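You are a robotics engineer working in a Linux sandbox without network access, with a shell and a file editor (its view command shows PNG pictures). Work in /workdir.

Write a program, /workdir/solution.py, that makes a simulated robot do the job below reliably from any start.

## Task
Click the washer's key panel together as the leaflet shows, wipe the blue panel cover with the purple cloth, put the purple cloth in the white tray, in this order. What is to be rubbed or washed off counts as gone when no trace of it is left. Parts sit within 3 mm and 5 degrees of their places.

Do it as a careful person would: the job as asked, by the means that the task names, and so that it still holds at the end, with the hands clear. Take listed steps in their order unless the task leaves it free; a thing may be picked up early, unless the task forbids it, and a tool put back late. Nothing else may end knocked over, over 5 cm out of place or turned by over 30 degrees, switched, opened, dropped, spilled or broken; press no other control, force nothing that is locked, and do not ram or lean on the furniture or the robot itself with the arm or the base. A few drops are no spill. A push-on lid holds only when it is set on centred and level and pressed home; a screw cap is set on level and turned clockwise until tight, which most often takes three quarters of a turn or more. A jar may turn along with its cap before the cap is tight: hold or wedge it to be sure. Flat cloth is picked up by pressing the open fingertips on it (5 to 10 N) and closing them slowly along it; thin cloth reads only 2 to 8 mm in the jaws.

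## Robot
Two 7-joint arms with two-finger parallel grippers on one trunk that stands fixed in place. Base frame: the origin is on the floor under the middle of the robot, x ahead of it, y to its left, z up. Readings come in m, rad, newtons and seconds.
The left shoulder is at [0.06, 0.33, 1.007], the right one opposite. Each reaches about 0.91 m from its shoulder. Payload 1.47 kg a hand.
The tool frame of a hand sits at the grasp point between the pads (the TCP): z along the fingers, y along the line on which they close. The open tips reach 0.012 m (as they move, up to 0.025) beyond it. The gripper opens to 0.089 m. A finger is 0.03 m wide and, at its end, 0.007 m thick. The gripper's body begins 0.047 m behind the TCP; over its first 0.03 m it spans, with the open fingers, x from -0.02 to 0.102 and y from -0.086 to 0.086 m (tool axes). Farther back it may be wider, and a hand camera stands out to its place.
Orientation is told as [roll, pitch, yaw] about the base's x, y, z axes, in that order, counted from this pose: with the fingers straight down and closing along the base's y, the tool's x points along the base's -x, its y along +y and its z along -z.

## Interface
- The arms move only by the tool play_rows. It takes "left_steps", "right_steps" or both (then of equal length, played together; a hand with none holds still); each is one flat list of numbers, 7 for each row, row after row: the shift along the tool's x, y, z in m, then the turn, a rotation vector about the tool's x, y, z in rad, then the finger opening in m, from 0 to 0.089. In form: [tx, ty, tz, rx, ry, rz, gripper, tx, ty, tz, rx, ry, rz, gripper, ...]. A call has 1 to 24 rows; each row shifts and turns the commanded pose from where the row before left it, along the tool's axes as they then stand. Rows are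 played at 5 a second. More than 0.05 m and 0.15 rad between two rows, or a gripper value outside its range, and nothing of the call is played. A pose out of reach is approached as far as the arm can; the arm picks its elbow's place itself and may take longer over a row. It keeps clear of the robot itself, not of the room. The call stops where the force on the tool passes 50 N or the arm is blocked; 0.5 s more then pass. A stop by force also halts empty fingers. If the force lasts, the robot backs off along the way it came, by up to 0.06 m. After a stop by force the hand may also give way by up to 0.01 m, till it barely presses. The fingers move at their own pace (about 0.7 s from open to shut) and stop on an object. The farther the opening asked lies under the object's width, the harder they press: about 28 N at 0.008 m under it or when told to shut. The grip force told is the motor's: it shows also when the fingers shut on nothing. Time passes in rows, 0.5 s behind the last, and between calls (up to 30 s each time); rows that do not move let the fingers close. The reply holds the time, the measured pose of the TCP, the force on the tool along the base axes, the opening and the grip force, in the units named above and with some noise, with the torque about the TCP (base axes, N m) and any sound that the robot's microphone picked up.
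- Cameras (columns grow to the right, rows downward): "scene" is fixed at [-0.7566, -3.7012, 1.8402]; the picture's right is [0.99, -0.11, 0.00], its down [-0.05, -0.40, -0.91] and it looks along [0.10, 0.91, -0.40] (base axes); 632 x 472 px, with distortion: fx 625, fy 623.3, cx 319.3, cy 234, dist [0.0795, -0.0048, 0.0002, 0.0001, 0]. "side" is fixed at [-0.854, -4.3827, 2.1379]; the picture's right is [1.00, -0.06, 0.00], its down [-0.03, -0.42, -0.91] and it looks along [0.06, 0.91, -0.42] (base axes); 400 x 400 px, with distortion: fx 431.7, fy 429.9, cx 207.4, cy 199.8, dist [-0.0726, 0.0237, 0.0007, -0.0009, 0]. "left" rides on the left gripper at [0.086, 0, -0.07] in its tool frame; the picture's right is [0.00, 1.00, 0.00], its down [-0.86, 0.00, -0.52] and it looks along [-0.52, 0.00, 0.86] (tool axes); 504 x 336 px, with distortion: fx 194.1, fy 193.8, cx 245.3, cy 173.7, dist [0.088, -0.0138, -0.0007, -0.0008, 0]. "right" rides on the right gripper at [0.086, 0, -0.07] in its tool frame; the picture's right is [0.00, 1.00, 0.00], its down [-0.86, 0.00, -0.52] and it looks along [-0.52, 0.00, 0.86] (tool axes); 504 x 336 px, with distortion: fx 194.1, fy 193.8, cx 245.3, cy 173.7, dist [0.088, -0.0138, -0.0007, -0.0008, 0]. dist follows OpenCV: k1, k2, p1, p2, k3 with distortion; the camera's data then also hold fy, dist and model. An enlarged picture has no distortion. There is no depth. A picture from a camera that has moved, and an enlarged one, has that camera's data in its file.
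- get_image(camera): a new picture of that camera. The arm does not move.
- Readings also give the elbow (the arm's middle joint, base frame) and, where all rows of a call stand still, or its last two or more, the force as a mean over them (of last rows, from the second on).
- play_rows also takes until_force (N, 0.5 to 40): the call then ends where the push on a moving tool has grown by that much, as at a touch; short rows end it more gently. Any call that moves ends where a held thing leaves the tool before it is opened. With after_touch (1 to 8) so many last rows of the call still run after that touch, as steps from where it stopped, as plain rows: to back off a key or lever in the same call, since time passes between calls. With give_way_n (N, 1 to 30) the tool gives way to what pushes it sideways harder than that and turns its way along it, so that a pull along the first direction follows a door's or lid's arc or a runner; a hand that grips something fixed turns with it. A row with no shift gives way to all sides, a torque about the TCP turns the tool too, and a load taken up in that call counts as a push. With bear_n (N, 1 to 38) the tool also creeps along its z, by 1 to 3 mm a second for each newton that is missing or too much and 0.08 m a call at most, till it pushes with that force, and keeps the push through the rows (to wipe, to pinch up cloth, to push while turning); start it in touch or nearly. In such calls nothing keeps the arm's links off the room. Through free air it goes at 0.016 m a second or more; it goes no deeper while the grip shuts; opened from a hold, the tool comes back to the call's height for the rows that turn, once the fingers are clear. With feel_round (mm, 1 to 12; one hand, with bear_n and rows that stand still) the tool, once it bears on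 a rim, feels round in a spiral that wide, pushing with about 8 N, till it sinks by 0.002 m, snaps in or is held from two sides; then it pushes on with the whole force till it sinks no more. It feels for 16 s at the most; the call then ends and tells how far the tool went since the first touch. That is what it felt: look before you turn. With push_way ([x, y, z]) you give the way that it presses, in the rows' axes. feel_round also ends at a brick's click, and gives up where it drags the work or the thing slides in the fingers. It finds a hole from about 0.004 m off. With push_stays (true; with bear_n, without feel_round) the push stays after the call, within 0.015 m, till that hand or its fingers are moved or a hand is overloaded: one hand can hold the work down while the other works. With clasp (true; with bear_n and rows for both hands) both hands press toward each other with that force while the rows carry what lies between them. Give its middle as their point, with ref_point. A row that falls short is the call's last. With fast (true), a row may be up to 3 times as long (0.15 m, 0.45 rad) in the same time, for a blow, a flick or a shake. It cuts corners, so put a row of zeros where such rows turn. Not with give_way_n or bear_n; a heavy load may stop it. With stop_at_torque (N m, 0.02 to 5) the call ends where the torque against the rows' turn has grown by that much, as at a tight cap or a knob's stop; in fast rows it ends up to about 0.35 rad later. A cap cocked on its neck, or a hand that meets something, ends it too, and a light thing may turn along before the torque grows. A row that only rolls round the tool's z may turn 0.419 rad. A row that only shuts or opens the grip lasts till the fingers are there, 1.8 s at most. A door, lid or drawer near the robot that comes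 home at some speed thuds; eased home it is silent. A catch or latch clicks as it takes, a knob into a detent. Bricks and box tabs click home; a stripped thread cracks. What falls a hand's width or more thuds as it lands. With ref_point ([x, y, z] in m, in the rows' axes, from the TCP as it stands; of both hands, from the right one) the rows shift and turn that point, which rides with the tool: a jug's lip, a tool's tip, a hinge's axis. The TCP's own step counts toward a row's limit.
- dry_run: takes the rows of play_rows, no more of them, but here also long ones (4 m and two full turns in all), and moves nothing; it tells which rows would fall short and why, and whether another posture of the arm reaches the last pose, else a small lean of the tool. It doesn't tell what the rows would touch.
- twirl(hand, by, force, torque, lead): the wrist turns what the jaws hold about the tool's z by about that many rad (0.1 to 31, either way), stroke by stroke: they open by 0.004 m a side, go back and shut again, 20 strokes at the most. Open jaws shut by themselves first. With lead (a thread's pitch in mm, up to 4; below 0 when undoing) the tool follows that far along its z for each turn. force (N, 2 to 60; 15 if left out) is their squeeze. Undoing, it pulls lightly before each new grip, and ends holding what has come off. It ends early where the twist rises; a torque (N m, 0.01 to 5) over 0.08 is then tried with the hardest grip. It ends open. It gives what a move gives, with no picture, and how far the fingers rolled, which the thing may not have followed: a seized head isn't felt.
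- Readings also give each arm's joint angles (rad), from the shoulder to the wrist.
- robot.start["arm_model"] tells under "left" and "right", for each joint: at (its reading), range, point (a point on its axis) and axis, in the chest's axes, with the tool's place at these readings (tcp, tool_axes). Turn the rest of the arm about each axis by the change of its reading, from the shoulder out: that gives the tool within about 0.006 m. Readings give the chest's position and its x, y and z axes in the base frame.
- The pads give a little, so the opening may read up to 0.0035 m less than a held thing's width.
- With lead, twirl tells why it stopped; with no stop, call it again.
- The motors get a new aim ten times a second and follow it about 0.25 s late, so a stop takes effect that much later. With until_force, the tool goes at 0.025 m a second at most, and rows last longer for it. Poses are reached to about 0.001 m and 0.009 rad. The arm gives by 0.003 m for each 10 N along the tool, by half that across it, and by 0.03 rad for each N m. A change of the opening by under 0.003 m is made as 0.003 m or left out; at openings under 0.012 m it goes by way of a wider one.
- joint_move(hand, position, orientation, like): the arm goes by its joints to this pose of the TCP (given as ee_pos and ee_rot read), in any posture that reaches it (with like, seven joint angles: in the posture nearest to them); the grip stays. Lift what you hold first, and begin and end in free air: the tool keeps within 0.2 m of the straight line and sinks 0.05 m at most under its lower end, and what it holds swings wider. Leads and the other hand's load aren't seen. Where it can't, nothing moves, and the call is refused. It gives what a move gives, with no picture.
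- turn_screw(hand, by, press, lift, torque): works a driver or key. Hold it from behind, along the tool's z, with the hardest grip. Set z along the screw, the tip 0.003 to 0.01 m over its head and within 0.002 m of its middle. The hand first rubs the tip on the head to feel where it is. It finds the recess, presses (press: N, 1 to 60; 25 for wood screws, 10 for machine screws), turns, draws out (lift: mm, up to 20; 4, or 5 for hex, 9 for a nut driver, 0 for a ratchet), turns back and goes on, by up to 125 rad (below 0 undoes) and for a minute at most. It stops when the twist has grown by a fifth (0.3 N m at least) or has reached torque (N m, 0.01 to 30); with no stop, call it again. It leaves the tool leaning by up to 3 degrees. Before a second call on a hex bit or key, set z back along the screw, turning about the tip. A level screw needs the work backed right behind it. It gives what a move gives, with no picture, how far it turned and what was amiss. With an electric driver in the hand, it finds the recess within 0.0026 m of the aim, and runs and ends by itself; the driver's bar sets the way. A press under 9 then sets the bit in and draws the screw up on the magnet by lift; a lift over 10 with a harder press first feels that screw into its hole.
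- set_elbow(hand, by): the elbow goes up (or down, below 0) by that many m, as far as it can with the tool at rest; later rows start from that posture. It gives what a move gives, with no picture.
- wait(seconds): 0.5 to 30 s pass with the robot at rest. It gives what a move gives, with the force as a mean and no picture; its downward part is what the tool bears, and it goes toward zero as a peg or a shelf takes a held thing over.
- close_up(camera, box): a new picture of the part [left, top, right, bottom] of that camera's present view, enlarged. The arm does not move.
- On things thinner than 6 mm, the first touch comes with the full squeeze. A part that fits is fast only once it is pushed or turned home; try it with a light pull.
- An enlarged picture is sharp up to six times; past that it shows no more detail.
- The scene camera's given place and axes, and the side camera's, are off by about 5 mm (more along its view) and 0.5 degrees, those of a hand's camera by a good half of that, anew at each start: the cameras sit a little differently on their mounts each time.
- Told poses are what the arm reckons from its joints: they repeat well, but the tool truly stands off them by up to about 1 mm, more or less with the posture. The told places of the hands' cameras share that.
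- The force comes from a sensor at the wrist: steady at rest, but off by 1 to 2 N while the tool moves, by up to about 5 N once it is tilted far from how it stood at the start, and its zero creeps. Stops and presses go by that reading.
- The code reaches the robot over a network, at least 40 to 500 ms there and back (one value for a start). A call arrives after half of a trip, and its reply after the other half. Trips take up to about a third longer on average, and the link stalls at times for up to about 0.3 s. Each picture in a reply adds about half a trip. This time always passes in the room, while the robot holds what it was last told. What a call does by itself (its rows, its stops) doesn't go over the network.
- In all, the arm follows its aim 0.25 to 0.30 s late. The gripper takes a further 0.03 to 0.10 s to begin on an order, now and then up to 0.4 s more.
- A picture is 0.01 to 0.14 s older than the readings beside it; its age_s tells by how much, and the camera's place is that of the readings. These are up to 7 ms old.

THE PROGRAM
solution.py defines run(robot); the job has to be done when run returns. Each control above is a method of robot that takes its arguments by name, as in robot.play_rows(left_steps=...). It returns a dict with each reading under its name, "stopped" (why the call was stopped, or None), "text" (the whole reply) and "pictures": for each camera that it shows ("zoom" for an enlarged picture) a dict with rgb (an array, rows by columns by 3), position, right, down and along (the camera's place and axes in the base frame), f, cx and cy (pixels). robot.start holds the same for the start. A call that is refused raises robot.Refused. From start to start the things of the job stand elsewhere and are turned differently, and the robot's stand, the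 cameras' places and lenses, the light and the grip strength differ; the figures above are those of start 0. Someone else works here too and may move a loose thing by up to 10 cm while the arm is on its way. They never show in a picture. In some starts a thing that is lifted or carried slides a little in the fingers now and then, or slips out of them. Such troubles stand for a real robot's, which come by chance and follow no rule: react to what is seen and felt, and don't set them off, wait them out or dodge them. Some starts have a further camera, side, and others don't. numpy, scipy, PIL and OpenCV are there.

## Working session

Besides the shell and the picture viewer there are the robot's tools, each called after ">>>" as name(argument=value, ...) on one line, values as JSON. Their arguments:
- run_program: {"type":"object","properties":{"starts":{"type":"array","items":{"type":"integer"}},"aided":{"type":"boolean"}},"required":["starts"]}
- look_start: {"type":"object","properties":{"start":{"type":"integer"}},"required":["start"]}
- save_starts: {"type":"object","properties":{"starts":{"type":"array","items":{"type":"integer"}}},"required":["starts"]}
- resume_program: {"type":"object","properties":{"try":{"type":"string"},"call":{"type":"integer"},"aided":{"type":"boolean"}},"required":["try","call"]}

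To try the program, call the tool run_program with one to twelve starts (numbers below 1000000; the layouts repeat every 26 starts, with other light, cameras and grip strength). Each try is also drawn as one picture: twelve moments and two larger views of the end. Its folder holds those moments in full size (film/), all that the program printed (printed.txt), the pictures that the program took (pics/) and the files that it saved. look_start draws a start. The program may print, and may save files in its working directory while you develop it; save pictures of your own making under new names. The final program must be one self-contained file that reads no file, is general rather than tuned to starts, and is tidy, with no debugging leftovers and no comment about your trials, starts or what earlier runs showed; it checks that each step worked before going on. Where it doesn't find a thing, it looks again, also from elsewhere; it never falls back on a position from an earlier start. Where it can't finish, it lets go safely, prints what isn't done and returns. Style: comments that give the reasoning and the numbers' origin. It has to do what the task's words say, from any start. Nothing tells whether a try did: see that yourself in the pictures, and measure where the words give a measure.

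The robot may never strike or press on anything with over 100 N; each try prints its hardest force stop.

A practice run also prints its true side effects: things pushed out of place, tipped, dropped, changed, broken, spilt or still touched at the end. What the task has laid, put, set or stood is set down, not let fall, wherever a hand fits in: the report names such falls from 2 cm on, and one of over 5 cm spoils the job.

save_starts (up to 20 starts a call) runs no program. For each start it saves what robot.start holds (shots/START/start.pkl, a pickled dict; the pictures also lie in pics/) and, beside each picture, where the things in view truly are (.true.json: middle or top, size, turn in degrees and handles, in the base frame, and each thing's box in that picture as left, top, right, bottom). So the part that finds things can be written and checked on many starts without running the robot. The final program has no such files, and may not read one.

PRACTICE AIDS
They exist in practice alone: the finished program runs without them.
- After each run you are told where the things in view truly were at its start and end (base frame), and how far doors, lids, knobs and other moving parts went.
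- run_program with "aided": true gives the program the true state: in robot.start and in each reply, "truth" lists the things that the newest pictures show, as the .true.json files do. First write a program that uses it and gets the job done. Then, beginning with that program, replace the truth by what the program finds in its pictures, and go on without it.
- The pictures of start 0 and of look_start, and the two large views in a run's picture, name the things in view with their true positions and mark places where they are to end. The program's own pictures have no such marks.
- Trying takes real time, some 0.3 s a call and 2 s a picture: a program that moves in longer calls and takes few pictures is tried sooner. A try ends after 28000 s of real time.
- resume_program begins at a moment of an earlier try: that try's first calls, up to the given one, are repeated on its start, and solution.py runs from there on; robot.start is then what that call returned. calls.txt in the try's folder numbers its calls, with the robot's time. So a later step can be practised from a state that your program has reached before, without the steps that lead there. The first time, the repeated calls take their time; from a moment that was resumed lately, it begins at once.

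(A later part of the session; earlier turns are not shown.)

```bash
cd /workdir && sed -n 300,325p src/f_job.py; cat src/d_hand.py
```

```text
    def see_display(self):
        guess, self.display = self.display, None   # if this hand does not find it, the other looks next
        self.display = find(self.left, DISPLAY, DISPLAY_GRIP.stance, guess)
        return self.display

    def fit_display(self):
        hand = self.left
        if not (self.display and self.by_header(self.display)):
            self.hand_over_display()
        seat = self.measure_header()
        u, v, w = seat.place_of(self.see_display().at(w=12))
        if abs(u) > 60 or abs(v) > 18 or w > 24 or abs(wrap(self.display.yaw - seat.yaw)) > 20 * DEG:
            self.pick_up(hand, self.display, DISPLAY_GRIP)
            hover, self.display = seat.moved(w=17), seat   # 3 mm over the shell's rim
            carry(hand, hover.moved(w=5), hover)
            lower_into_seat(hand, DISPLAY_GRIP, DIGITS, hover, 12.8)   # 11 on the header, 14 to 15 over it
            hand.rise(0.0065, 0.002)
            hand.jaws(DISPLAY_GRIP.opening)   # just over the rim, in case it still clings to the pads
            self.see_display()
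        top, R = seat.at(*DISPLAY.top), seat.R @ DISPLAY_GRIP.R
        if not (rests_in(self.display, seat, 4, 4) and hand.press_home(top, R, (8, 14, 18, 22, 26))):   # up to 22 N
            # In the shell there is no room for the fingers beside it. Draw it across the header
            # till that drops into its socket; 2 mm more make up for the arm's give.
            way = (seat.t - self.display.t) * [1, 1, 0]
            hand.drag(self.display.at(*DISPLAY.top), seat.R @ attitude(90 * DEG, 30 * DEG), 0.05,


# ---------------------------------------------------------------------------------- the hands

class Grip:
    """How a hand takes a part: the tool's attitude in the part's frame, the point (u, v, w) for
    the fingers' lowest edge, and the opening (mm) on the way down and for letting go."""

    def __init__(self, part, heading, tilt, point, opening, release=None):
        self.part, self.R, self.point = part, attitude(heading * DEG, tilt * DEG), np.array(point, float)
        self.opening, self.release = opening * MM, (release or opening) * MM

    def tool(self, pose):
        return pose @ fingers_at(self.point * MM, self.R, self.part.width)

    def stance(self, pose):
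        """60 mm higher and a little back, the camera sees the part past the fingers. The arm
        stands nearly as it will for the grip, so its errors are the same for both."""
        tool = self.tool(pose.levelled())
        return tool.shifted(0.06 * UP - 0.025 * unit(tool.R[:, 0] * [1, 1, 0]))


# The board is thin and fits the shell closely, so it is carried by its relay.
BOARD_GRIP = Grip(BOARD, 90, 15, (RELAY, -12.5, 3.6), 30)
# The fingertips go 5 mm into the shell with the display: 28 + 2 * 7 of its 44 mm. Opened by more
# than 1 mm in there, they wedge and lift the shell.
DISPLAY_GRIP = Grip(DISPLAY, 0, 20, (-5, 0, 7), 45, release=28.6)
# Tilted along the cover, the left hand reaches the shell and its camera sees the holes.
COVER_GRIP = Grip(COVER, 0, 30, (-35, 0, 2), 75)
# 24 degrees bring the first hole within the right hand's reach. Next to a fitted cap there are
# 10 mm for a finger.
CAP_GRIP = Grip(CAP, 0, 24, (-4, 0, 8.5), 32, release=22.5)


class Hand:
    """One arm with its gripper, its wrist sensor and its camera."""

    def __init__(self, robot, side):
        self.robot, self.side = robot, side
        self.outward = 1 if side == "left" else -1
        self.shoulder = np.array(robot.start["chest position"]) + [0.06, 0.33 * self.outward, 0]
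        self.mount, self.tint = Pose(), np.zeros(3)
        self.table = 0.74       # a usual table's height, for the first look; then measured
        self.part = None        # what the hand holds ...
        self.held = Pose()      # ... how that sits in the tool's frame ...
        self.origin = Pose()    # ... and the tool's pose when it took it
        self.snaps = 0
        self.other, self.parked = None, False
        self.read(robot.start)
        self.aim, self.opening = self.pose, WIDE_OPEN

    def read(self, reply):
        turned = Rotation.from_euler("xyz", reply[self.side + "_ee_rot"]).as_matrix()
        self.pose = Pose(turned @ np.diag([-1.0, 1.0, -1.0]), reply[self.side + "_ee_pos"])
        self.gap = reply[self.side + "_finger_gap"]
        self.force = np.array(reply[self.side + "_wrist_force"])
        self.joints, self.elbow = reply[self.side + "_joint angles"], reply[self.side + "_elbow"]
        self.stopped = reply["stopped"] or ("out of reach" if "out of reach" in reply["text"] else None)
        self.snaps += any("snap" in line for line in reply["text"].split("\n") if line.startswith("heard"))

    # ---- moving

    def wrist(self, tool):
        """The wrist as seen from the shoulder. By the arm's model it is 0.247 m behind the TCP
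        and 0.076 m off the tool's axis, on the shoulder's side."""
        fingers = tool.R[:, 2]
        line = tool.t - 0.247 * fingers - self.shoulder
        return line - 0.076 * unit(line - fingers * (line @ fingers))

    def spare_reach(self, tool):
        """How far the arm (0.297 + 0.351 m) is from being stretched out, or the hand from the wall;
        below 0, do not go there. The last joint turns about 135 degrees either way from ahead."""
        if abs(angles_of(tool.R)[0]) > 132 * DEG:
            return -1.0
        return min(0.645 - norm(self.wrist(tool)), side_room(tool))

    def wrist_bend(self, tool):
        """The angle between forearm and fingers with the elbow up; it counts against the pose
        once the fingers rise above the forearm's line. Near 0 the wrist may flip over."""
        wrist = self.wrist(tool)
        at_wrist = np.arccos(min((0.351 ** 2 + wrist @ wrist - 0.297 ** 2) / (2 * 0.351 * norm(wrist)), 1))
        dip = at_wrist + 12.7 * DEG - np.arcsin(unit(wrist)[2])   # the forearm is cranked by 12.7 degrees
        out = unit(wrist * [1, 1, 0])
        above, aside = tool.R[:, 2] @ (np.sin(dip) * out + np.cos(dip) * UP), tool.R[:, 2] @ np.cross(UP, out)
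        return np.hypot(above, aside) - 2 * max(above, 0)

    def ease(self, tool):
        """Ranks poses: first by reach, then by the wrist's bend; easy ones rank alike."""
        return min(self.spare_reach(tool), 0.005), min(self.wrist_bend(tool), 0.3)

    def view_of(self, point, distance, heading=0, tilt=31):
        """A pose from which the camera looks at a point, as near that tilt as the arm likes."""
        views = [camera_over(point, distance, heading * DEG, other * DEG)
                 for other in sorted(range(-9, 52, 5), key=lambda other: abs(other - tilt))]
        return max(views, key=self.ease)

    def rows(self, *poses, step=0.045, rest=3):
        """Rows from the present aim through some poses, halting at each so no corner is cut.

        Heading, tilt and lean change evenly, so the hand never turns round the back.
        """
        rows, last = [], self.aim
        for goal in poses:
            start, first = last, angles_of(last.R)
            change = angles_of(goal.R) - first
            count = int(np.ceil(max(norm(goal.t - start.t) / step, np.abs(change).sum() / 0.14) - 1e-6))
            for share in np.arange(1, count + 1) / max(count, 1):
                pose = Pose(attitude(*(first + share * change)), start.t + share * (goal.t - start.t))
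                if side_room(pose) < min(side_room(last), -0.01):
                    raise Trouble("the left hand would come too near the wall")
                rows.append([*last.R.T @ (pose.t - last.t), *turn_of(last.R.T @ pose.R), self.opening])
                last = pose
            rows += self.still(1 if count and rest else 0)
        return rows + self.still(max(rest - 1, 0))

    def still(self, count):
        return [[0, 0, 0, 0, 0, 0, self.opening]] * count

    def send(self, rows, **options):
        self.parked = False
        for first in range(0, len(rows), 24):
            batch = np.array(rows[first:first + 24], float)
            self.read(self.robot.play_rows(**{self.side + "_steps": batch.ravel().tolist()}, **options))
            for row in batch:
                self.aim = self.aim @ Pose(turn(row[3:6]), row[:3])
            if self.stopped:
                self.aim = self.pose   # a stop also sets the robot's aim to where the hand is
                break

    def play(self, rows, **options):
        """Play rows; False if they were stopped. Raises Trouble when what was held is gone."""
        self.send(rows, **options)
        if self.part and not self.holds(self.part):
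            name, self.part = self.part.name, None
            raise Trouble(f"the {name} slipped out of the fingers")
        if self.stopped == "out of reach":
            raise Trouble(f"the {self.side} arm cannot reach that far")
        return not self.stopped

    def move(self, *poses, step=0.045):
        """Move through free air, and make sure of having arrived."""
        if not self.play(self.rows(*poses, step=step)):
            if "left the tool" not in self.stopped or not self.play(self.rows(poses[-1], step=step)):
                raise Trouble(f"the {self.side} arm was stopped: {self.stopped}")
        miss = self.pose.t - self.aim.t
        if norm(miss) > 6 * MM:
            self.aim = self.pose
            raise Trouble(f"the {self.side} arm cannot get where it should")
        # Readings are rounded and the joints stick a little: trust aim and reading by halves.
        self.aim = Pose(turn(turn_of(self.pose.R @ self.aim.R.T) / 2) @ self.aim.R, self.aim.t + miss / 2)

    def nudge(self, goal):
        """Steps under 1 mm or 0.4 degrees are lost in the joints' friction: go by a detour."""
        self.move(goal.turned(np.array([1, 1, 2]) * DEG).shifted(6 * MM * UP), goal)

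    def rise(self, height, step=0.015):
        self.move(self.aim.shifted(height * UP), step=step)

    def lifted(self, pose, height):
        """A pose raised to at least this height over the table, and drawn in if the arm is too short."""
        pose = pose.shifted(UP * max(0, self.table + height - pose.t[2]))
        wrist = self.wrist(pose)
        return pose.shifted(-unit(wrist * [1, 1, 0]) * max(norm(wrist) - 0.642, 0))

    def travel(self, goal, opening=WIDE_OPEN):
        """Go over all that stands on the table, with the other arm out of the way. The finished
        panel is 48 mm high, and the tips are up to 30 mm under the TCP."""
        if not self.other.parked:
            self.other.park()
        if self.aim.t[2] < self.table + 0.085:
            self.move(self.lifted(self.aim, 0.09), step=0.02)
        if abs(self.joints[2]) > 1.1 or abs(self.joints[4]) > 2 or abs(self.elbow[1]) > 0.44:
            self.park()
        if not self.part:
            self.opening = opening
        # Turning far while tilted far would take the fingers through the forearm's line.
        (first, tilt, _), (last, next_tilt, _) = angles_of(self.aim.R), angles_of(goal.R)
        detour = []
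        if abs(last - first) > 45 * DEG and max(tilt, next_tilt) > 40 * DEG:
            heading, place = (first, self.aim.t) if tilt > next_tilt else (last, goal.t)
            detour = [self.lifted(Pose(attitude(heading, 15 * DEG), place), 0.09)]
        self.move(*detour, self.lifted(goal, 0.09), goal)

    def park(self):
        """Get out of the way, and into a plain posture: with many moves the elbow drifts sideways,
        till the shoulder or the wrist flips over and comes near the end of its range."""
        if self.aim.t[2] < self.table + 0.15:   # a joint move may sink by 0.05 m
            self.send(self.rows(self.lifted(self.aim, 0.09), self.lifted(self.aim, 0.16), step=0.03))
        self.read(self.robot.joint_move(hand=self.side, position=[0.52, 0.35 * self.outward, self.table + 0.22],
                                        orientation=[0, 0, np.pi], like=[0, 0.1, 0, 2, 0, 1.1, 0]))
        self.aim, self.parked = self.pose, not self.stopped
        if self.stopped:
            raise Trouble(f"the {self.side} arm was stopped: {self.stopped}")

    def face_forward(self):
        """Roll the hand so that its camera is on the far side, the way its last joint allows."""
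        model = self.robot.start["arm_model"][self.side]
        sense = np.sign(np.dot(model["axis"][6], model["tool_axes"][2]))
        heading = angles_of(self.pose.R)[0]
        roll = min((heading, heading - np.copysign(2 * np.pi, heading)), key=lambda a: abs(self.joints[6] + sense * a))
        self.play([[0, 0, 0, 0, 0, roll / 10, self.opening]] * 10 + self.still(2))

    # ---- feeling

    def touch(self, depth, newtons=3, step=0.002, way=-UP):
        """Advance until something pushes back; True if it did."""
        for _ in range(2):
            goal = self.aim.shifted(way * depth)
            if self.play(self.rows(goal, step=step, rest=0), until_force=newtons):
                return False
            if "left the tool" not in self.stopped:
                break
            depth = (goal.t - self.pose.t) @ way
        return True

    def give(self):
        """How the arm yields to a force at the tool (m/N), as measured by pressing on the table.

        It is soft this far out, and a push from below also bends it outward.
        """
        out = (self.pose.t - self.shoulder) * [1, 1, 0]
        softness, out = (norm(out) / 0.72) ** 1.3 * MM, unit(out)
        axes = np.array([out, np.cross(UP, out), UP])
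        return softness * axes.T @ np.array([[0.6, 0, 0.33], [0, 0.7, 0], [0.33, 0, 0.97]]) @ axes

    def bear(self, newtons, zero):
        """Change the aim so that the hand presses straight down with this force."""
        missing = UP * newtons - (self.force - zero)
        self.play(self.rows(self.aim.shifted(-self.give() @ missing), step=0.003))

    def feel_for(self, top, R, spread=0.0):
        """Set the fingertips lightly on a place. Returns what the sensor reads in free air."""
        self.travel(fingers_at(top + 0.011 * UP, R, spread), spread)
        self.play(self.still(1))
        zero = self.force
        if not self.touch(0.022, 2, 0.001):
            raise Trouble("the fingertips find nothing where the part was seen")
        self.play(self.still(3))
        return zero

    def press_home(self, top, R, levels):
        """Press a part with the closed fingertips, harder step by step, till it snaps; True if it did.

        `top` is where its top belongs. If it was that low from the first touch on, and bears the
        whole force in silence, it had snapped before.
        """
        before, zero = self.snaps, self.feel_for(top, R)
        height = self.pose.t[2]
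        for newtons in levels:
            # The catches take within 2 mm: far more means that something else is yielding.
            if self.snaps > before or height - self.pose.t[2] > 4 * MM:
                break
            self.bear(newtons, zero)
        self.bear(1, zero)
        off = np.array([height, self.pose.t[2]]) - fingers_at(top, R, 0).t[2]
        self.rise(0.015)
        return self.snaps > before or abs(off).max() < 3.5 * MM

    def drag(self, top, R, spread, way, twist=0.0):
        """Draw a part along by its top: the pads grip better than what it lies on. The push of
        4 N is renewed every 8 mm, as the part may sink off what it leans on."""
        zero = self.feel_for(top, R, spread)
        count = int(norm(way) / 0.008) + 1
        for _ in range(count):
            self.bear(4, np.r_[self.force[:2], zero[2]])
            goal = Pose(turn(UP * twist / count) @ self.aim.R, self.aim.t + way / count)
            if not self.play(self.rows(goal, step=0.002), until_force=8):
                break

    def shove(self, edge, R, way):
        """Push a part by an upper edge with the side of the closed fingers. They come down 10 mm
        clear of it, till they are 8 mm under it or just over what lies behind."""
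        run_up = 0.017 * unit(way)
        self.travel(fingers_at(edge - run_up + 0.012 * UP, R, 0), 0)
        if self.touch(0.02, 2):
            self.rise(0.002)
        self.play(self.rows(self.aim.shifted(run_up + way), step=0.004), until_force=8)

    def wiggle(self, radius, twist=0.0):
        """Rub the held part round in a widening spiral with 3 N, so that it drops into its seat."""
        centre = self.aim.shifted(-self.give() @ UP * 3)
        rows, last = [], self.aim
        for a in np.linspace(0, 5 * np.pi, 21):
            share = a / (5 * np.pi)
            pose = Pose(turn(UP * twist * share * np.sin(1.6 * a)) @ centre.R,
                        centre.t + radius * share * np.array([np.cos(a), np.sin(a), 0]))
            rows.append([*last.R.T @ (pose.t - last.t), *turn_of(last.R.T @ pose.R), self.opening])
            last = pose
        if self.play(rows + self.still(2)):
            self.play(self.rows(self.pose))   # aim at where it has come to rest: that ends the push

    # ---- holding

    def jaws(self, opening):
        self.opening = opening
        self.play(self.still(4))

    def holds(self, part):
        if part is CLOTH:
            return 1.5 * MM < self.gap < 18 * MM
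        return abs(self.gap - part.width) < 3 * MM

    def take(self, pose, grip):
        """Come down round a part, feeling for anything in the way, and close on it."""
        part, tool, up = grip.part, grip.tool(pose), pose.R[:, 2]
        self.opening = grip.opening
        self.move(tool.shifted(0.024 * up))
        if self.touch(0.024, 4, 0.004, -up):
            tips = self.pose.t - fingers_at(np.zeros(3), self.pose.R, self.gap).t
            if pose.place_of(tips)[2] > part.size[2] - 3:
                raise Trouble(f"the fingers met something on the way to the {part.name}")
        self.play(self.still(2))
        self.held, self.origin = self.pose.inverse() @ pose, self.pose
        self.jaws(0)
        if not self.holds(part):
            self.jaws(grip.opening)
            raise Trouble(f"the jaws did not close on the {part.name}")
        self.part = part

    def pinch(self):
        """Press the open fingertips on the cloth with 7 N, close them slowly, and lift it."""
        self.play(self.still(2))
        zero = self.force
        if not self.touch(0.075, 3, 0.003):
            raise Trouble("the fingers do not meet the cloth")
        self.origin = self.pose
        self.play(self.still(6), bear_n=7)
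        closing = [[0, 0, 0, 0, 0, 0, gap] for gap in np.linspace(self.opening, 0, 21)[1:]]
        self.opening = 0
        self.play(closing + self.still(3), bear_n=7)
        if not self.holds(CLOTH):
            self.jaws(self.gap + 0.02)
        self.play(self.rows(self.aim.shifted(0.03 * UP), step=0.008, rest=5))
        self.aim = self.pose   # the press has moved the robot's aim; in free air the hand shows it
        if not self.holds(CLOTH):
            raise Trouble("the fingers did not get hold of the cloth")
        self.part = CLOTH
        if zero[2] - self.force[2] > 1:   # the cloth weighs next to nothing, the tray 1.6 N
            self.set_down(self.gap + 0.02)
            raise Trouble("the fingers had caught something under the cloth")
        self.rise(0.115, 0.02)

    def holding(self):
        return self.pose @ self.held

    def tool_for(self, goal):
        """The tool pose that brings the held part to a pose."""
        return goal @ self.held.inverse()

    def release(self, opening):
        self.part = None
        self.jaws(opening)

    def set_down(self, opening):
        """Lower what is held just over the table till it rests, and let it go."""
        if not self.touch(0.03, 2):
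            raise Trouble(f"the {self.part.name} does not meet the table")
        self.release(opening)

    def withdraw(self):
        """After a mishap: put what is still held back where it was, and get clear."""
        try:
            if self.part:
                top = max(self.aim.t[2], self.origin.t[2]) + 0.02 - self.table
                self.move(self.lifted(self.aim, top), self.lifted(self.origin, top), step=0.02)
                self.move(self.origin.shifted(0.02 * UP), step=0.02)
                self.touch(0.025, step=0.003)
        except Trouble as trouble:
            print(f"  {trouble}")
        if self.part:
            self.release(self.gap + (0.035 if self.part is CLOTH else 0.01))
        if self.aim.t[2] < self.table + 0.085:
            self.send(self.rows(self.lifted(self.aim, 0.09), step=0.01))

    # ---- looking

    def look(self, *regions):
        """A wide picture, and an enlarged one of each region (points in the base frame)."""
        picture = self.robot.get_image(camera=self.side)["pictures"][self.side]
        shots = [Shot(picture, self.gap, self.mount, self.tint)]
        size = np.array(shots[0].rgb.shape[1::-1])
        for region in regions:
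            pixels = np.clip(shots[0].project(region), 0, size)
            half = np.maximum(np.ptp(pixels, axis=0) / 2, size / 12)   # sharp up to six times
            middle = np.clip((pixels.min(0) + pixels.max(0)) / 2, half, size - half)
            box = [int(value) for value in (*middle - half, *middle + half)]
            picture = self.robot.close_up(camera=self.side, box=box)["pictures"]["zoom"]
            shots.append(Shot(picture, self.gap, self.mount, self.tint))
        return shots

    def look_at(self, part, pose, *more):
        return self.look(*(pose.carry(detail) for detail in part.details), *more)
```

```bash
cd /workdir && cat dev/lg.sh; cat dev/debug.py; cat dev/ex28.py; cat dev/resume.py; wc -l runs/045_start70/log.txt; grep -n "turn_over" runs/045_start70/log.txt | cut -c1-260 | head -60
```

```text
#!/bin/bash
# lg.sh RUN FROM TO [width]: the log between two robot times, fits of searches left out
awk -v a=$2 -v b=$3 '$2>=a && $2<=b' /workdir/runs/$1*/log.txt | grep -v "refine<search" | awk '/find_in_hand/{n++; if(n>3) next} !/find_in_hand/{n=0} {print}' | sed 's/  */ /g; s/\[ /[/g; s/ q=\[[^]]*\]//; s/ (right hand)//; s/ (left hand)//' | cut -c1-${4:-210}


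# ======================= development wrapper (not part of the final program) =======================
import pickle, sys, os, builtins, traceback
np.set_printoptions(suppress=True, linewidth=200, precision=2)
_LOG = open('log.txt', 'w'); _STATE = dict(t=0, n=0, pic=0, truth=[], calls=0)
def log(*a): print(f"{_STATE['calls']:4d} {_STATE['t']:6.1f}", *a, file=_LOG, flush=True) if False else builtins.print(f"{_STATE['calls']:4d} {_STATE['t']:6.1f}", *a, file=_LOG, flush=True)
def print(*a): builtins.print(f"[{_STATE['t']:.0f}]", *a); log('#####', *a)
def show(p): return f"{(p.t*1000).round(1)} {np.degrees(Rotation.from_matrix(p.R).as_euler('xyz')).round(1)}"
def _caller(skip=('play', 'send', '_send', 'move', '_play', '_fit', '_look', 'look_at', '<genexpr>', '<listcomp>', 'wrapped')):
    f = sys._getframe(2); names = []
    while f and len(names) < 2:
        if f.f_code.co_name not in skip: names.append(f.f_code.co_name)
        f = f.f_back
    return '<'.join(names)
_read0 = Hand.read
def _read(self, r):
    _read0(self, r); _STATE['t'] = r['time']; self.reply = r
    if r.get('truth'): _STATE['truth'] = r['truth']
Hand.read = _read
_play0 = Hand.send
def _play(self, rows, **k):
    who = _caller()
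    try: return _play0(self, rows, **k)
    finally:
        notes = [(l[:17] if 'as much as' in l else l[:260]) for l in self.reply['text'].split('\n') if not l.startswith(('left_', 'right_', 'chest', 'time', 'head pan')) and 'joints allow' not in l]
        a = np.degrees(angles_of(self.pose.R)).round(1)
        log(f"{self.side[0].upper()} {who} n={len(rows)} p={(self.pose.t*1000).round(1)} a={a} d={((self.pose.t-self.aim.t)*1000).round(1)} gap={self.gap*1000:.1f} F={self.force} q={np.array(self.reply[self.side+'_joint angles']).round(1)} e={self.reply[self.side+'_elbow'][1]:.2f}", *notes)
Hand.send = _play
_look0 = Hand.look
os.makedirs('shots', exist_ok=True)
def _look(self, *regions):
    shots = _look0(self, *regions); _STATE['pic'] += 1
    for s in shots: s.number = _STATE['pic']
    pickle.dump(dict(pics=[s.picture for s in shots], gap=self.gap, mount=(self.mount.R, self.mount.t), tint=self.tint, table=self.table, side=self.side, who=_caller(),
                     tool=(self.pose.R, self.pose.t), held=(self.held.R, self.held.t), part=self.part and self.part.name), open(f"shots/{_STATE['pic']:03d}.pkl", 'wb'))
    log(f"PIC {_STATE['pic']} {self.side} {_caller()}", [s.rgb.shape[:2] for s in shots[1:]])
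    return shots
Hand.look = _look
_shot0 = Shot.__init__
def _shot(self, picture, *a): _shot0(self, picture, *a); self.picture = picture
Shot.__init__ = _shot
_fit0 = Fit.__init__
def _fit(self, shapes, start, shots, *a, **k):
    _fit0(self, shapes, start, shots, *a, **k)
    name = next((p.name for p in (SHELL, BOARD, DISPLAY, COVER, CAP, TRAY) if p.shapes is shapes), 'other').split()[-1]
    log(f"   fit {name} {_caller()} {show(self.pose)} moved {show(start.inverse() @ self.pose)} share {self.share:.2f} lost {self.lost} n {self.count}")
Fit.__init__ = _fit
_mount0 = camera_mount
def camera_mount(s):
    m, c, miss = _mount0(s); log('MOUNT', show(m), 'cover', show(c), 'miss', round(miss, 2), len(s)); return m, c, miss
class _Enough(Exception): pass
class _Counted:
    def __init__(s, robot): s._r = robot
    def __getattr__(s, n):
        v = getattr(s._r, n)
        if n in ('start', 'Refused') or not callable(v): return v
        def wrapped(**k):
            _STATE['calls'] += 1
            if _STATE['calls'] > _STATE.get('limit', 650): raise _Enough()
            return v(**k)
        return wrapped
_insist0 = Job.insist
def _insist(self, step, *a):
    r = _insist0(self, step, *a)
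    pickle.dump({k: (lambda v: ('pose', v.R, v.t) if isinstance(v, Pose) else v)(v) for k, v in
                 {**{k: v for k, v in self.__dict__.items() if not isinstance(v, Hand) and k != 'robot'},
                  **{f'{h.side}.{k}': getattr(h, k) for h in (self.left, self.right) for k in ('mount', 'tint', 'table', 'opening')}}.items()}, open(f"state_{_STATE['calls']}.pkl", 'wb'))
    return r
Job.insist = _insist
_run0 = run
def run(robot):
    try: _run0(_Counted(robot))
    except _Enough: print('CUT OFF by the development wrapper')
D = [('fit_display',)]
CASES = {159.8: ('042_start66/state_90.pkl', D), 204.8: ('042_start69/state_74.pkl', D), 353.0: ('042_start70/state_77.pkl', D),
         244.4: ('042_start71/state_85.pkl', D), 541.9: ('042_start66/state_90.pkl', D)}
def run(robot):
    t = min(CASES, key=lambda t: abs(t - robot.start['time'])); path, steps = CASES[t]
    job = restore(robot, path); _STATE['limit'] = 300
    if t == 541.9: job.display = job.board.moved(HEADER, 0, 2)
    try:
        for name, *args in steps:
            job.insist(getattr(job, name), *args); print('Done', name)
    except (Trouble, _Enough) as t: print('gave up', t)

# ---- resuming (development only)
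def restore(robot, path):
    robot = _Counted(robot)
    robot._r.start.setdefault('stopped', None)
    job = Job(robot)
    for k, v in pickle.load(open('/workdir/runs/' + path, 'rb')).items():
        v = Pose(v[1], v[2]) if isinstance(v, tuple) and v and isinstance(v[0], str) and v[0] == 'pose' else v
        o = job
        if '.' in k: side, k = k.split('.'); o = getattr(job, side)
        if k != 'robot': setattr(o, k, v)
    return job
def truth(word):
    return [(t.get('centre'), t.get('yaw'), t.get('tilt')) for t in _STATE['truth'] if word in t.get('name', '')]
3596 runs/045_start70/log.txt
803:  58  558.3 R travel<turn_over n=15 p=[639.5  20.2 831.1] a=[89.8 -0.2  0.1] d=[-0.6  0.2 -0.1] gap=44.8 F=[-0.2  0.1  0.1] q=[ 0.3  0.9  0.3  1.1 -0.3  1.2 -0.9] e=-0.23
804:  59  559.8 R take<turn_over n=4 p=[639.8  20.1 788.8] a=[89.8 -0.2  0. ] d=[-0.3  0.1 -0.1] gap=44.8 F=[0.  0.  0.4] q=[ 0.3  1.   0.3  1.2 -0.3  1.1 -0.9] e=-0.22
806:  61  562.8 R take<turn_over n=2 p=[639.5  20.1 764.7] a=[89.8 -0.2  0. ] d=[-0.5  0.1 -0.1] gap=44.8 F=[-0.3  0.2  0.2] q=[ 0.4  1.   0.3  1.2 -0.3  1.  -0.9] e=-0.22
808:  63  569.4 R turn_over<hand_over_display n=20 p=[640.3  21.4 845. ] a=[88.7 82.1  1.5] d=[ 0.2 -0.  -0.2] gap=28.2 F=[-0.3  0.7  0.4] q=[-0.6  1.4  1.2  1.6  0.4  0.6 -2. ] e=-0.45
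809:  64  571.9 R touch<turn_over n=13 p=[640.2  21.5 832.7] a=[89.1 82.1  1.1] d=[0. 0. 0.] gap=28.2 F=[-0.1  0.9  1.4] q=[-0.6  1.5  1.2  1.6  0.4  0.6 -2. ] e=-0.45 stopped in row 9 
810:  65  573.4 R jaws<turn_over n=4 p=[640.2  21.5 832.8] a=[89.1 82.1  1.1] d=[0.  0.  0.1] gap=28.2 F=[-0.3  0.9  1.1] q=[-0.6  1.5  1.2  1.6  0.4  0.6 -2. ] e=-0.45
811:  66  578.0 R turn_over<hand_over_display n=20 p=[639.5 -67.9 769.1] a=[89.9 35.3 -0.2] d=[-0.4  1.9  6.6] gap=28.2 F=[-4.3  0.4 11.4] q=[-0.3  0.9  0.7  1.7  0.1  0.6 -1.5] e=-0.37
813:  68  581.9 R rise<turn_over n=5 p=[638.8 -69.2 782.2] a=[89.8 35.2 -0.1] d=[-1.1  0.6 -0.3] gap=44.8 F=[-0.1  0.7  0.5] q=[-0.3  0.9  0.7  1.7  0.1  0.6 -1.5] e=-0.37
1732: 143  830.9 R travel<turn_over n=7 p=[640.  -15.7 831.6] a=[90.1  9.9 -0.1] d=[-0.3 -0.2  0.4] gap=45.4 F=[0.5 0.5 0.2] q=[ 0.   0.8  0.6  1.4 -0.4  1.  -0.9] e=-0.30
1733: 144  832.6 R travel<turn_over n=5 p=[639.9  19.9 831. ] a=[89.8  0.2  0.1] d=[-0.2 -0.1 -0.2] gap=45.4 F=[0.  0.1 0.1] q=[ 0.2  0.9  0.5  1.1 -0.4  1.2 -0.8] e=-0.24
1734: 145  834.0 R take<turn_over n=4 p=[640.2  19.9 790.6] a=[89.8 -0.1  0.2] d=[ 0.1 -0.1  0.1] gap=45.4 F=[0.3 0.2 0.1] q=[ 0.2  1.   0.5  1.1 -0.5  1.1 -0.8] e=-0.24
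1736: 147  837.0 R take<turn_over n=2 p=[639.9  20.  766.6] a=[89.8 -0.1  0.2] d=[-0.3  0.1  0.1] gap=45.4 F=[0.4 0.5 0.3] q=[ 0.3  1.   0.5  1.1 -0.5  1.1 -0.8] e=-0.24
1738: 149  843.6 R turn_over<hand_over_display n=20 p=[640.4  20.9 847.2] a=[88.5 82.   1.4] d=[ 0.3 -0.5  0.4] gap=28.2 F=[0.3 0.6 0.4] q=[-0.6  1.6  1.3  1.6  0.1  0.5 -1.8] e=-0.46
1739: 150  846.1 R touch<turn_over n=13 p=[639.8  22.  832.4] a=[88.3 82.   1.5] d=[0. 0. 0.] gap=28.2 F=[0.4 1.1 1.3] q=[-0.6  1.6  1.3  1.6  0.1  0.6 -1.8] e=-0.46 stopped in row 10
1740: 151  847.6 R jaws<turn_over n=4 p=[639.8  22.  832.4] a=[88.4 82.   1.5] d=[0. 0. 0.] gap=28.2 F=[0.3 1.  0.9] q=[-0.6  1.6  1.3  1.6  0.1  0.6 -1.8] e=-0.46
1741: 152  852.3 R turn_over<hand_over_display n=20 p=[640.7 -69.2 769. ] a=[90.1 34.9 -0.2] d=[0.8 0.6 4.9] gap=28.2 F=[-2.5  0.6  9.4] q=[-0.4  1.   0.9  1.7 -0.2  0.6 -1.3] e=-0.40
1743: 154  856.6 R rise<turn_over n=5 p=[639.8 -70.6 784.2] a=[90.1 34.8 -0.2] d=[-0.1 -0.8  0.1] gap=44.8 F=[0.1 0.5 0.3] q=[-0.4  1.   0.9  1.7 -0.2  0.6 -1.3] e=-0.40
2795: 236 1125.0 R travel<turn_over n=7 p=[640.3 -15.8 830.8] a=[90.  10.1  0. ] d=[-0.7 -0.4 -0.4] gap=45.4 F=[0.6 0.5 0.2] q=[ 0.   0.8  0.6  1.4 -0.4  1.  -0.9] e=-0.30
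2796: 237 1126.7 R travel<turn_over n=5 p=[640.   19.4 831.4] a=[89.9 -0.1 -0.1] d=[-0.1 -0.6  0.2] gap=45.4 F=[0.5 0.2 0.1] q=[ 0.2  0.9  0.5  1.1 -0.5  1.2 -0.8] e=-0.24
2797: 238 1128.2 R take<turn_over n=4 p=[640.3  19.4 790.6] a=[89.9 -0.   0.2] d=[ 0.2 -0.6  0.1] gap=45.4 F=[0.5 0.6 0.1] q=[ 0.2  1.   0.5  1.1 -0.5  1.1 -0.8] e=-0.24
2799: 240 1131.2 R take<turn_over n=2 p=[640.1  19.8 766.8] a=[89.9 -0.   0.2] d=[-0.1  0.1  0.3] gap=45.4 F=[0.1 0.  0.1] q=[ 0.2  1.   0.5  1.1 -0.5  1.1 -0.8] e=-0.24
2801: 242 1137.5 R turn_over<hand_over_display n=20 p=[640.5  21.7 847.5] a=[88.4 81.9  1.5] d=[0.4 0.3 0.7] gap=28.2 F=[0.4 0.8 0.3] q=[-0.6  1.6  1.3  1.6  0.   0.6 -1.8] e=-0.46
2802: 243 1140.2 R touch<turn_over n=13 p=[640.3  22.3 831.9] a=[88.3 81.9  1.6] d=[0. 0. 0.] gap=28.2 F=[0.6 0.9 1.2] q=[-0.6  1.6  1.3  1.6  0.   0.6 -1.8] e=-0.46 stopped in row 10
2803: 244 1141.7 R jaws<turn_over n=4 p=[640.3  22.3 831.9] a=[88.4 81.9  1.5] d=[0. 0. 0.] gap=28.2 F=[0.4 0.9 0.7] q=[-0.6  1.6  1.3  1.6  0.   0.6 -1.8] e=-0.46
2804: 245 1146.4 R turn_over<hand_over_display n=20 p=[640.3 -69.8 769.1] a=[90.1 35.2 -0.4] d=[ 0.4 -0.   5. ] gap=28.2 F=[-2.2 -0.3  8.9] q=[-0.4  1.   0.9  1.7 -0.2  0.6 -1.3] e=-0.40
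2806: 247 1150.2 R rise<turn_over n=5 p=[639.1 -70.1 784.1] a=[90.  35.1 -0.5] d=[-0.8 -0.3  0. ] gap=44.8 F=[0.2 0.7 0. ] q=[-0.4  1.   0.9  1.7 -0.2  0.6 -1.3] e=-0.41
```

```bash
cd /workdir && sed -n 270,290p runs/045_start70/calls.txt | cut -c1-150; sed -n 795,815p runs/045_start70/log.txt | cut -c1-230; ls runs/045_start70 | head -20; cat src/c_parts.py | sed -n 1,97p
```

```text
270 535.1 s play_rows
271 537.0 s play_rows
272 542.5 s play_rows
273 545.0 s play_rows
274 547.0 s play_rows
275 548.7 s play_rows
276 551.2 s play_rows
277 554.6 s joint_move
278 558.3 s play_rows
279 559.8 s play_rows
280 561.7 s play_rows
281 562.8 s play_rows
282 564.7 s play_rows
283 569.4 s play_rows
284 571.9 s play_rows
285 573.4 s play_rows
286 578.0 s play_rows
287 580.2 s play_rows
288 581.9 s play_rows
289 583.8 s play_rows
290 587.9 s play_rows
  48  532.1 L take<pick_up n=4 p=[671.2   3.1 793.5] a=[-76.8  10.1   0. ] d=[0.1 0.1 0.1] gap=44.8 F=[ 0.9  1.2 -1.1] q=[ 0.1  1.   0.6  1.2 -0.4  0.9 -0.7] e=0.28
  49  534.0 L touch<take n=6 p=[670.9   3.  769.8] a=[-76.8  10.1   0. ] d=[-0.3 -0.   0.3] gap=44.8 F=[ 0.8  0.8 -1.4] q=[ 0.1  1.   0.6  1.2 -0.4  0.9 -0.7] e=0.28
  50  535.1 L take<pick_up n=2 p=[671.1   3.1 770. ] a=[-76.8  10.1   0. ] d=[-0.1  0.1  0.5] gap=44.8 F=[ 0.7  1.  -1.1] q=[ 0.1  1.   0.6  1.2 -0.4  0.9 -0.7] e=0.28
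  51  537.0 L jaws<take n=4 p=[671.1   3.1 770. ] a=[-76.8  10.1   0. ] d=[-0.1  0.1  0.5] gap=28.2 F=[ 0.4  0.9 -1.3] q=[ 0.1  1.   0.6  1.2 -0.4  0.9 -0.7] e=0.28
  53  545.0 L carry<move_display n=33 p=[639.4 -15.3 780. ] a=[89.6 10.1 -0.3] d=[-0.6  0.3  0.8] gap=28.2 F=[ 0.6  1.1 -1.5] q=[ 0.7  1.  -0.1  1.  -0.   1.2  2.2] e=0.17
  54  547.0 L touch<set_down n=15 p=[639.9 -15.7 770.3] a=[89.6 10.1 -0.3] d=[0. 0. 0.] gap=28.2 F=[ 0.7  0.5 -0.8] q=[ 0.6  1.1 -0.1  1.  -0.   1.2  2.2] e=0.16 stopped in row 7 
  55  548.7 L jaws<release n=4 p=[639.9 -15.6 770.3] a=[89.6 10.1 -0.3] d=[0.  0.1 0. ] gap=45.4 F=[ 0.9  0.5 -1. ] q=[ 0.6  1.1 -0.1  1.  -0.   1.2  2.2] e=0.16
  56  551.2 L park<travel n=9 p=[640.  -15.7 899.2] a=[89.6 10.1 -0.3] d=[ 0.1  0.  -0.4] gap=45.4 F=[ 0.3  0.5 -1.2] q=[ 0.6  1.  -0.1  0.8 -0.   1.5  2.1] e=0.17
  58  558.3 R travel<turn_over n=15 p=[639.5  20.2 831.1] a=[89.8 -0.2  0.1] d=[-0.6  0.2 -0.1] gap=44.8 F=[-0.2  0.1  0.1] q=[ 0.3  0.9  0.3  1.1 -0.3  1.2 -0.9] e=-0.23
  59  559.8 R take<turn_over n=4 p=[639.8  20.1 788.8] a=[89.8 -0.2  0. ] d=[-0.3  0.1 -0.1] gap=44.8 F=[0.  0.  0.4] q=[ 0.3  1.   0.3  1.2 -0.3  1.1 -0.9] e=-0.22
  60  561.7 R touch<take n=6 p=[639.6  20.2 764.4] a=[89.8 -0.2  0. ] d=[-0.4  0.2 -0.4] gap=44.8 F=[-0.4  0.2  0.2] q=[ 0.4  1.   0.3  1.2 -0.3  1.  -0.9] e=-0.22
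  61  562.8 R take<turn_over n=2 p=[639.5  20.1 764.7] a=[89.8 -0.2  0. ] d=[-0.5  0.1 -0.1] gap=44.8 F=[-0.3  0.2  0.2] q=[ 0.4  1.   0.3  1.2 -0.3  1.  -0.9] e=-0.22
  62  564.7 R jaws<take n=4 p=[640.2  19.7 765.4] a=[89.8  0.2  0. ] d=[ 0.2 -0.3  0.6] gap=28.2 F=[0.1 0.1 0.7] q=[ 0.3  1.   0.3  1.2 -0.3  1.  -0.9] e=-0.22
  63  569.4 R turn_over<hand_over_display n=20 p=[640.3  21.4 845. ] a=[88.7 82.1  1.5] d=[ 0.2 -0.  -0.2] gap=28.2 F=[-0.3  0.7  0.4] q=[-0.6  1.4  1.2  1.6  0.4  0.6 -2. ] e=-0.45
  64  571.9 R touch<turn_over n=13 p=[640.2  21.5 832.7] a=[89.1 82.1  1.1] d=[0. 0. 0.] gap=28.2 F=[-0.1  0.9  1.4] q=[-0.6  1.5  1.2  1.6  0.4  0.6 -2. ] e=-0.45 stopped in row 9 
  65  573.4 R jaws<turn_over n=4 p=[640.2  21.5 832.8] a=[89.1 82.1  1.1] d=[0.  0.  0.1] gap=28.2 F=[-0.3  0.9  1.1] q=[-0.6  1.5  1.2  1.6  0.4  0.6 -2. ] e=-0.45
  66  578.0 R turn_over<hand_over_display n=20 p=[639.5 -67.9 769.1] a=[89.9 35.3 -0.2] d=[-0.4  1.9  6.6] gap=28.2 F=[-4.3  0.4 11.4] q=[-0.3  0.9  0.7  1.7  0.1  0.6 -1.5] e=-0.37
  67  580.2 R jaws<release n=4 p=[639.6 -68.3 769.2] a=[89.8 35.2 -0.1] d=[-0.3  1.5  6.7] gap=44.8 F=[0.  0.5 0.5] q=[-0.3  0.9  0.7  1.7  0.1  0.6 -1.5] e=-0.37
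  68  581.9 R rise<turn_over n=5 p=[638.8 -69.2 782.2] a=[89.8 35.2 -0.1] d=[-1.1  0.6 -0.3] gap=44.8 F=[-0.1  0.7  0.5] q=[-0.3  0.9  0.7  1.7  0.1  0.6 -1.5] e=-0.37
  69  583.8 R travel<find n=6 p=[639.1 -69.8 830.4] a=[89.8 35.2 -0.1] d=[-0.2 -0.3 -0.8] gap=44.8 F=[0.4 0.5 0.4] q=[-0.3  0.8  0.8  1.7  0.2  0.7 -1.5] e=-0.37
  70  587.9 R travel<find n=17 p=[552.9 -19.4 817.2] a=[-0.1 31.2  0. ] d=[ 0.2  0.6 -0.1] gap=88.3 F=[0.4 0.6 0.4] q=[ 1.5  0.6 -0.9  2.2  0.4  0.2  0.4] e=-0.13
calls.txt
film
film.png
log.txt
pics
printed.txt
shots
solution.py


# --------------------------------------------------------------------------------- the parts
# Sizes and colours were measured in close pictures of the parts. Hues are angles in the plane of
# log(red/green) and log(blue/green); strengths allow for glare, which halves them.

class Part:
    """size: (u, v, w); face: w of the surface that shows the colour; details: the places worth
    enlarging; width: what the jaws read when they hold it; top: a flat place to press on."""

    def __init__(self, name, size, face, colour, shapes, details=(), width=0, top=None):
        self.name, self.size, self.face, self.colour = name, size, face, colour
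        self.shapes, self.details, self.width, self.top = shapes, details, width * MM, top
        self.round = size[0] == size[1]

    def beyond(self, u, v):
        """How far places lie outside its outline."""
        if self.round:
            return np.hypot(u, v) - self.size[0] / 2
        return np.maximum(abs(u) - self.size[0] / 2, abs(v) - self.size[1] / 2)


def orange(colours):
    """The display's digits."""
    return hue_like(colours, 303, 14, 0.15)


KEYS = (10, 40, 70, 100, 133, 165)   # u of the six switches and of the holes over them
PINS = ((-172, 0), (149, 12.5))
RELAY = -22.8                        # u of the relay, the one tall block on the board
HEADER = -105                        # u of the header and of the window over it

SHELL = Part(
    "beige shell", (374, 50, 24), 20, lambda c: hue_like(c, 280, 22, 0.12),
    [Shape("light", rectangle(0, 0, 374, 50, 24)), Shape("dark", rectangle(0, 0, 368, 44, 24))]
    + [Shape("light", circle(u, v, 6, 21.3)) for u, v in PINS],
    details=[rectangle(u, 0, 90, 64, 24) for u in (-155, 155)])

BOARD_BUT_RELAY = (
    [Shape("green", rectangle(0, 0, 360, 38, 0), rectangle(0, 0, 360, 38, 1.6)),
     Shape("not green", rectangle(HEADER, 5, 40, 6, 1.6), rectangle(HEADER, 5, 40, 6, 5),
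           rectangle(HEADER, 5, 37.6, 3.6, 6.2))]
    + [Shape("not green", circle(u, v, 7.2, 1.6)) for u, v in PINS]
    + [Shape("light", rectangle(u, 0, 12.1, 12.1, 7.4)) for u in KEYS])

BOARD = Part(
    "green circuit board", (360, 38, 15), 2, lambda c: hue_like(c, 210, 18, 0.25),
    BOARD_BUT_RELAY
    + [Shape("not green", rectangle(RELAY, 0, 21.8, 21.8, 1.6), rectangle(RELAY, 0, 21.8, 21.8, 14.6))],
    width=22, top=(RELAY, 0, 14.6))

DIGITS = ([Shape("not blue", np.array([(-6.9, -6.7, 12), (2.1, -6.7, 12), (-2.4, 5.6, 12)]) * MM)]
          + [Shape("blue", rectangle(u, v, 10.5, 6.05, 12))
             for u in (-34.25, -18.7, 14.05, 31.45) for v in (-3.9, 3.85)])

DISPLAY = Part(
    "black display", (100, 28, 12), 12,
    lambda c: np.maximum(ramp(c[..., 0], -0.3, -0.5) * ramp(norm(c[..., 1:], axis=-1), 0.2, 0.1), orange(c)),
    [Shape("any", rectangle(0, 0, 100, 28, 0), rectangle(0, 0, 100, 28, 12))] + DIGITS,
    details=[rectangle(0, 0, 120, 50, 12)], width=28, top=(0, 0, 12))

# The two other ways in which the display may come to rest after a fall.
DISPLAY_UPSIDE_DOWN = Part(
    "upturned display", DISPLAY.size, 12, DISPLAY.colour,
    [DISPLAY.shapes[0], Shape("dark", rectangle(0, 5, 41, 7, 12))],   # its socket
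    DISPLAY.details, width=28, top=DISPLAY.top)
DISPLAY_ON_EDGE = Part(
    "display on its edge", (100, 12, 28), 28, DISPLAY.colour,
    [Shape("any", rectangle(0, 0, 100, 12, 0), rectangle(0, 0, 100, 12, 28))],
    details=[rectangle(0, 0, 120, 60, 14)], width=12)

COVER = Part(
    "blue cover", (381, 57, 14), 14, lambda c: hue_like(c, 142, 20, 0.11),
    [Shape("blue", rectangle(0, 0, 381, 57, 14))]
    + [Shape("dark or not blue", circle(u, 0, 21, 14)) for u in KEYS],
    details=[rectangle(90, 0, 215, 75, 14)], width=57, top=(-12, 0, 14))

# The caps differ only in colour.
CAP = Part(
    "cap", (20, 20, 20), 17, None,
    [Shape("any", circle(0, 0, 18.8, 0), circle(0, 0, 20, 0.8), circle(0, 0, 20, 18.2),
           circle(0, 0, 19.2, 18.7), circle(0, 0, 6, 20)),
     Shape("any", circle(0, 0, 19.7, 18.4))],
    details=[rectangle(0, 0, 50, 50, 10)], width=19.5)
CAP_MIDDLE = (0, 0, 10)
SILVER, RED, GREEN = (
    Part(name, CAP.size, CAP.face, colour, CAP.shapes, CAP.details)
    for name, colour in (("silver cap", lambda c: pale_like(c, 0.115)),
                         ("red cap", lambda c: hue_like(c, 355, 18, 0.4)),
                         ("green cap", lambda c: hue_like(c, 215, 18, 0.35))))
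CAPS = (SILVER, SILVER, SILVER, SILVER, RED, GREEN)   # hole by hole, as the leaflet shows them

TRAY = Part(
    "white tray", (235, 180, 30), 30, lambda c: pale_like(c, -0.06),
    [Shape("any", rectangle(0, 0, 235, 180, 30))])

CLOTH = Part("purple cloth", (180, 90, 6), 6, lambda c: hue_like(c, 67, 22, 0.25), [])
```

```bash
cd /workdir && cat src/a_geometry.py; cat dev/edit.py
```

```text
"""Click the washer's key panel together, wipe its cover, and lay the cloth in the tray.

The leaflet's order: circuit board on the shell's two pins, display on the board's header,
cover on the shell, four silver caps in the first four holes, then red (POWER) and green (START).

Only the hand cameras are used. A part is first found by its colour, then measured by fitting
a model of its edges. Each hand measures its own targets, so that the small errors of its arm
cancel between the thing it holds and the place where that thing goes.

Poses are in metres in the base frame. Figures on a part are in millimetres in its own frame:
u along it (from the display's end to the keys' end), v across it, w up from its underside.
"""
from itertools import chain, product

import cv2
import numpy as np
from scipy.optimize import least_squares
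from scipy.spatial import ConvexHull
from scipy.spatial.transform import Rotation

MM = 0.001
DEG = np.pi / 180
UP = np.array([0.0, 0.0, 1.0])
norm = np.linalg.norm


class Trouble(Exception):
    """A step cannot be finished; the text says why."""


# ---------------------------------------------------------------------------------- geometry

def turn(vector):
    return Rotation.from_rotvec(vector).as_matrix()


def turn_of(matrix):
    return Rotation.from_matrix(matrix).as_rotvec()


def unit(vector):
    return vector / norm(vector, axis=-1, keepdims=True)


def wrap(angle):
    return (angle + np.pi) % (2 * np.pi) - np.pi


class Pose:
    """A frame: axes R and origin t."""

    def __init__(self, R=np.eye(3), t=(0, 0, 0)):
        self.R, self.t = np.array(R, float), np.array(t, float)

    @staticmethod
    def flat(x, y, z, yaw=0.0):
        return Pose(turn(UP * yaw), (x, y, z))

    def __matmul__(self, other):
        return Pose(self.R @ other.R, self.t + self.R @ other.t)

    def inverse(self):
        return Pose(self.R.T, -self.R.T @ self.t)

    def carry(self, points):
        return points @ self.R.T + self.t

    def at(self, u=0, v=0, w=0):
        return self.carry(np.array([u, v, w]) * MM)

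    def moved(self, u=0, v=0, w=0):
        return Pose(self.R, self.at(u, v, w))

    def shifted(self, step):
        return Pose(self.R, self.t + step)

    def turned(self, vector, pivot=(0, 0, 0)):
        """Turned about its own axes through one of its points."""
        R = self.R @ turn(vector)
        return Pose(R, self.at(*pivot) - R @ np.array(pivot) * MM)

    def levelled(self):
        return Pose.flat(*self.t, self.yaw)

    def place_of(self, point):
        """(u, v, w) of a point of the base frame."""
        return (point - self.t) @ self.R / MM

    def near(self, other, distance, angle=np.pi):
        return norm(self.t - other.t) <= distance and norm(turn_of(self.R.T @ other.R)) <= angle

    @property
    def yaw(self):
        return np.arctan2(self.R[1, 0], self.R[0, 0])

    @property
    def slant(self):
        return np.arccos(np.clip(self.R[2, 2], -1, 1))


# ------------------------------------------------------------------------- the gripper's shape

FINGERS_DOWN = np.diag([1.0, -1.0, -1.0])   # with the camera on the far side of the fingers
CAMERA = Pose(turn(turn_of([[0, -0.856, -0.517], [1, 0, 0], [0, -0.517, 0.856]])), (0.086, 0, -0.07))
WIDE_OPEN = 0.089


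def attitude(heading=0.0, tilt=0.0, lean=0.0):
    """Tool axes: the camera's side faces the heading, and the fingers tilt toward it.

    The tilt is about the line on which the fingers close, so the pads stay upright. At 31
    degrees the camera looks straight down. A lean tips the pads too and only serves reach.
    """
    return Rotation.from_euler("ZYX", [heading, -tilt, lean]).as_matrix() @ FINGERS_DOWN


def angles_of(R):
    return Rotation.from_matrix(R @ FINGERS_DOWN).as_euler("ZYX") * [1, -1, 1]


def tip_reach(gap):
    """How far the tips stand beyond the TCP: they swing on 55 mm links, from 12 to 25 mm."""
    return np.sqrt(0.055 ** 2 - (gap / 2 - 0.0089) ** 2) - 0.030


def fingers_at(point, R, gap):
    """Tool pose that puts the lowest edge of the tilted, 30 mm wide fingers at a point."""
    side = 0.015 * np.clip(-R[2, 0] / 0.05, -1, 1)
    return Pose(R, point - R @ [side, 0, tip_reach(gap)])


# Balls (x, y, z, radius) round the fingers, the gripper's body, the camera and the wrist.
BULK = np.array([(0, y, z, 0.03) for y, z in ((0.035, 0), (-0.035, 0), (0.06, -0.06), (-0.06, -0.06))]
                + [(0.08, 0, -0.075, 0.035), (0, 0, -0.247, 0.05)])
WORKSPACE = 0.53    # how far to the left the hand may go: there the table ends at a wall


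def side_room(tool):
    return WORKSPACE - (tool.carry(BULK[:, :3])[:, 1] + BULK[:, 3]).max()


def camera_over(point, distance, heading=0.0, tilt=31 * DEG):
    """Tool pose from which the camera looks at a point."""
    R = attitude(heading, tilt)
    return Pose(R, point - R @ (CAMERA.t + distance * CAMERA.R[:, 2]))
def sub(p, *pairs):
    p = '/workdir/src/' + p + '.py'; s = open(p).read()
    for a, b in pairs:
        assert s.count(a) == 1, (p, s.count(a), a)
        s = s.replace(a, b)
    open(p, 'w').write(s)
def between(p, a, b, new):
    p = '/workdir/src/' + p + '.py'; s = open(p).read()
    i = s.index(a); j = s.index(b, i) if b else len(s)
    open(p, 'w').write(s[:i] + new + s[j:])
```

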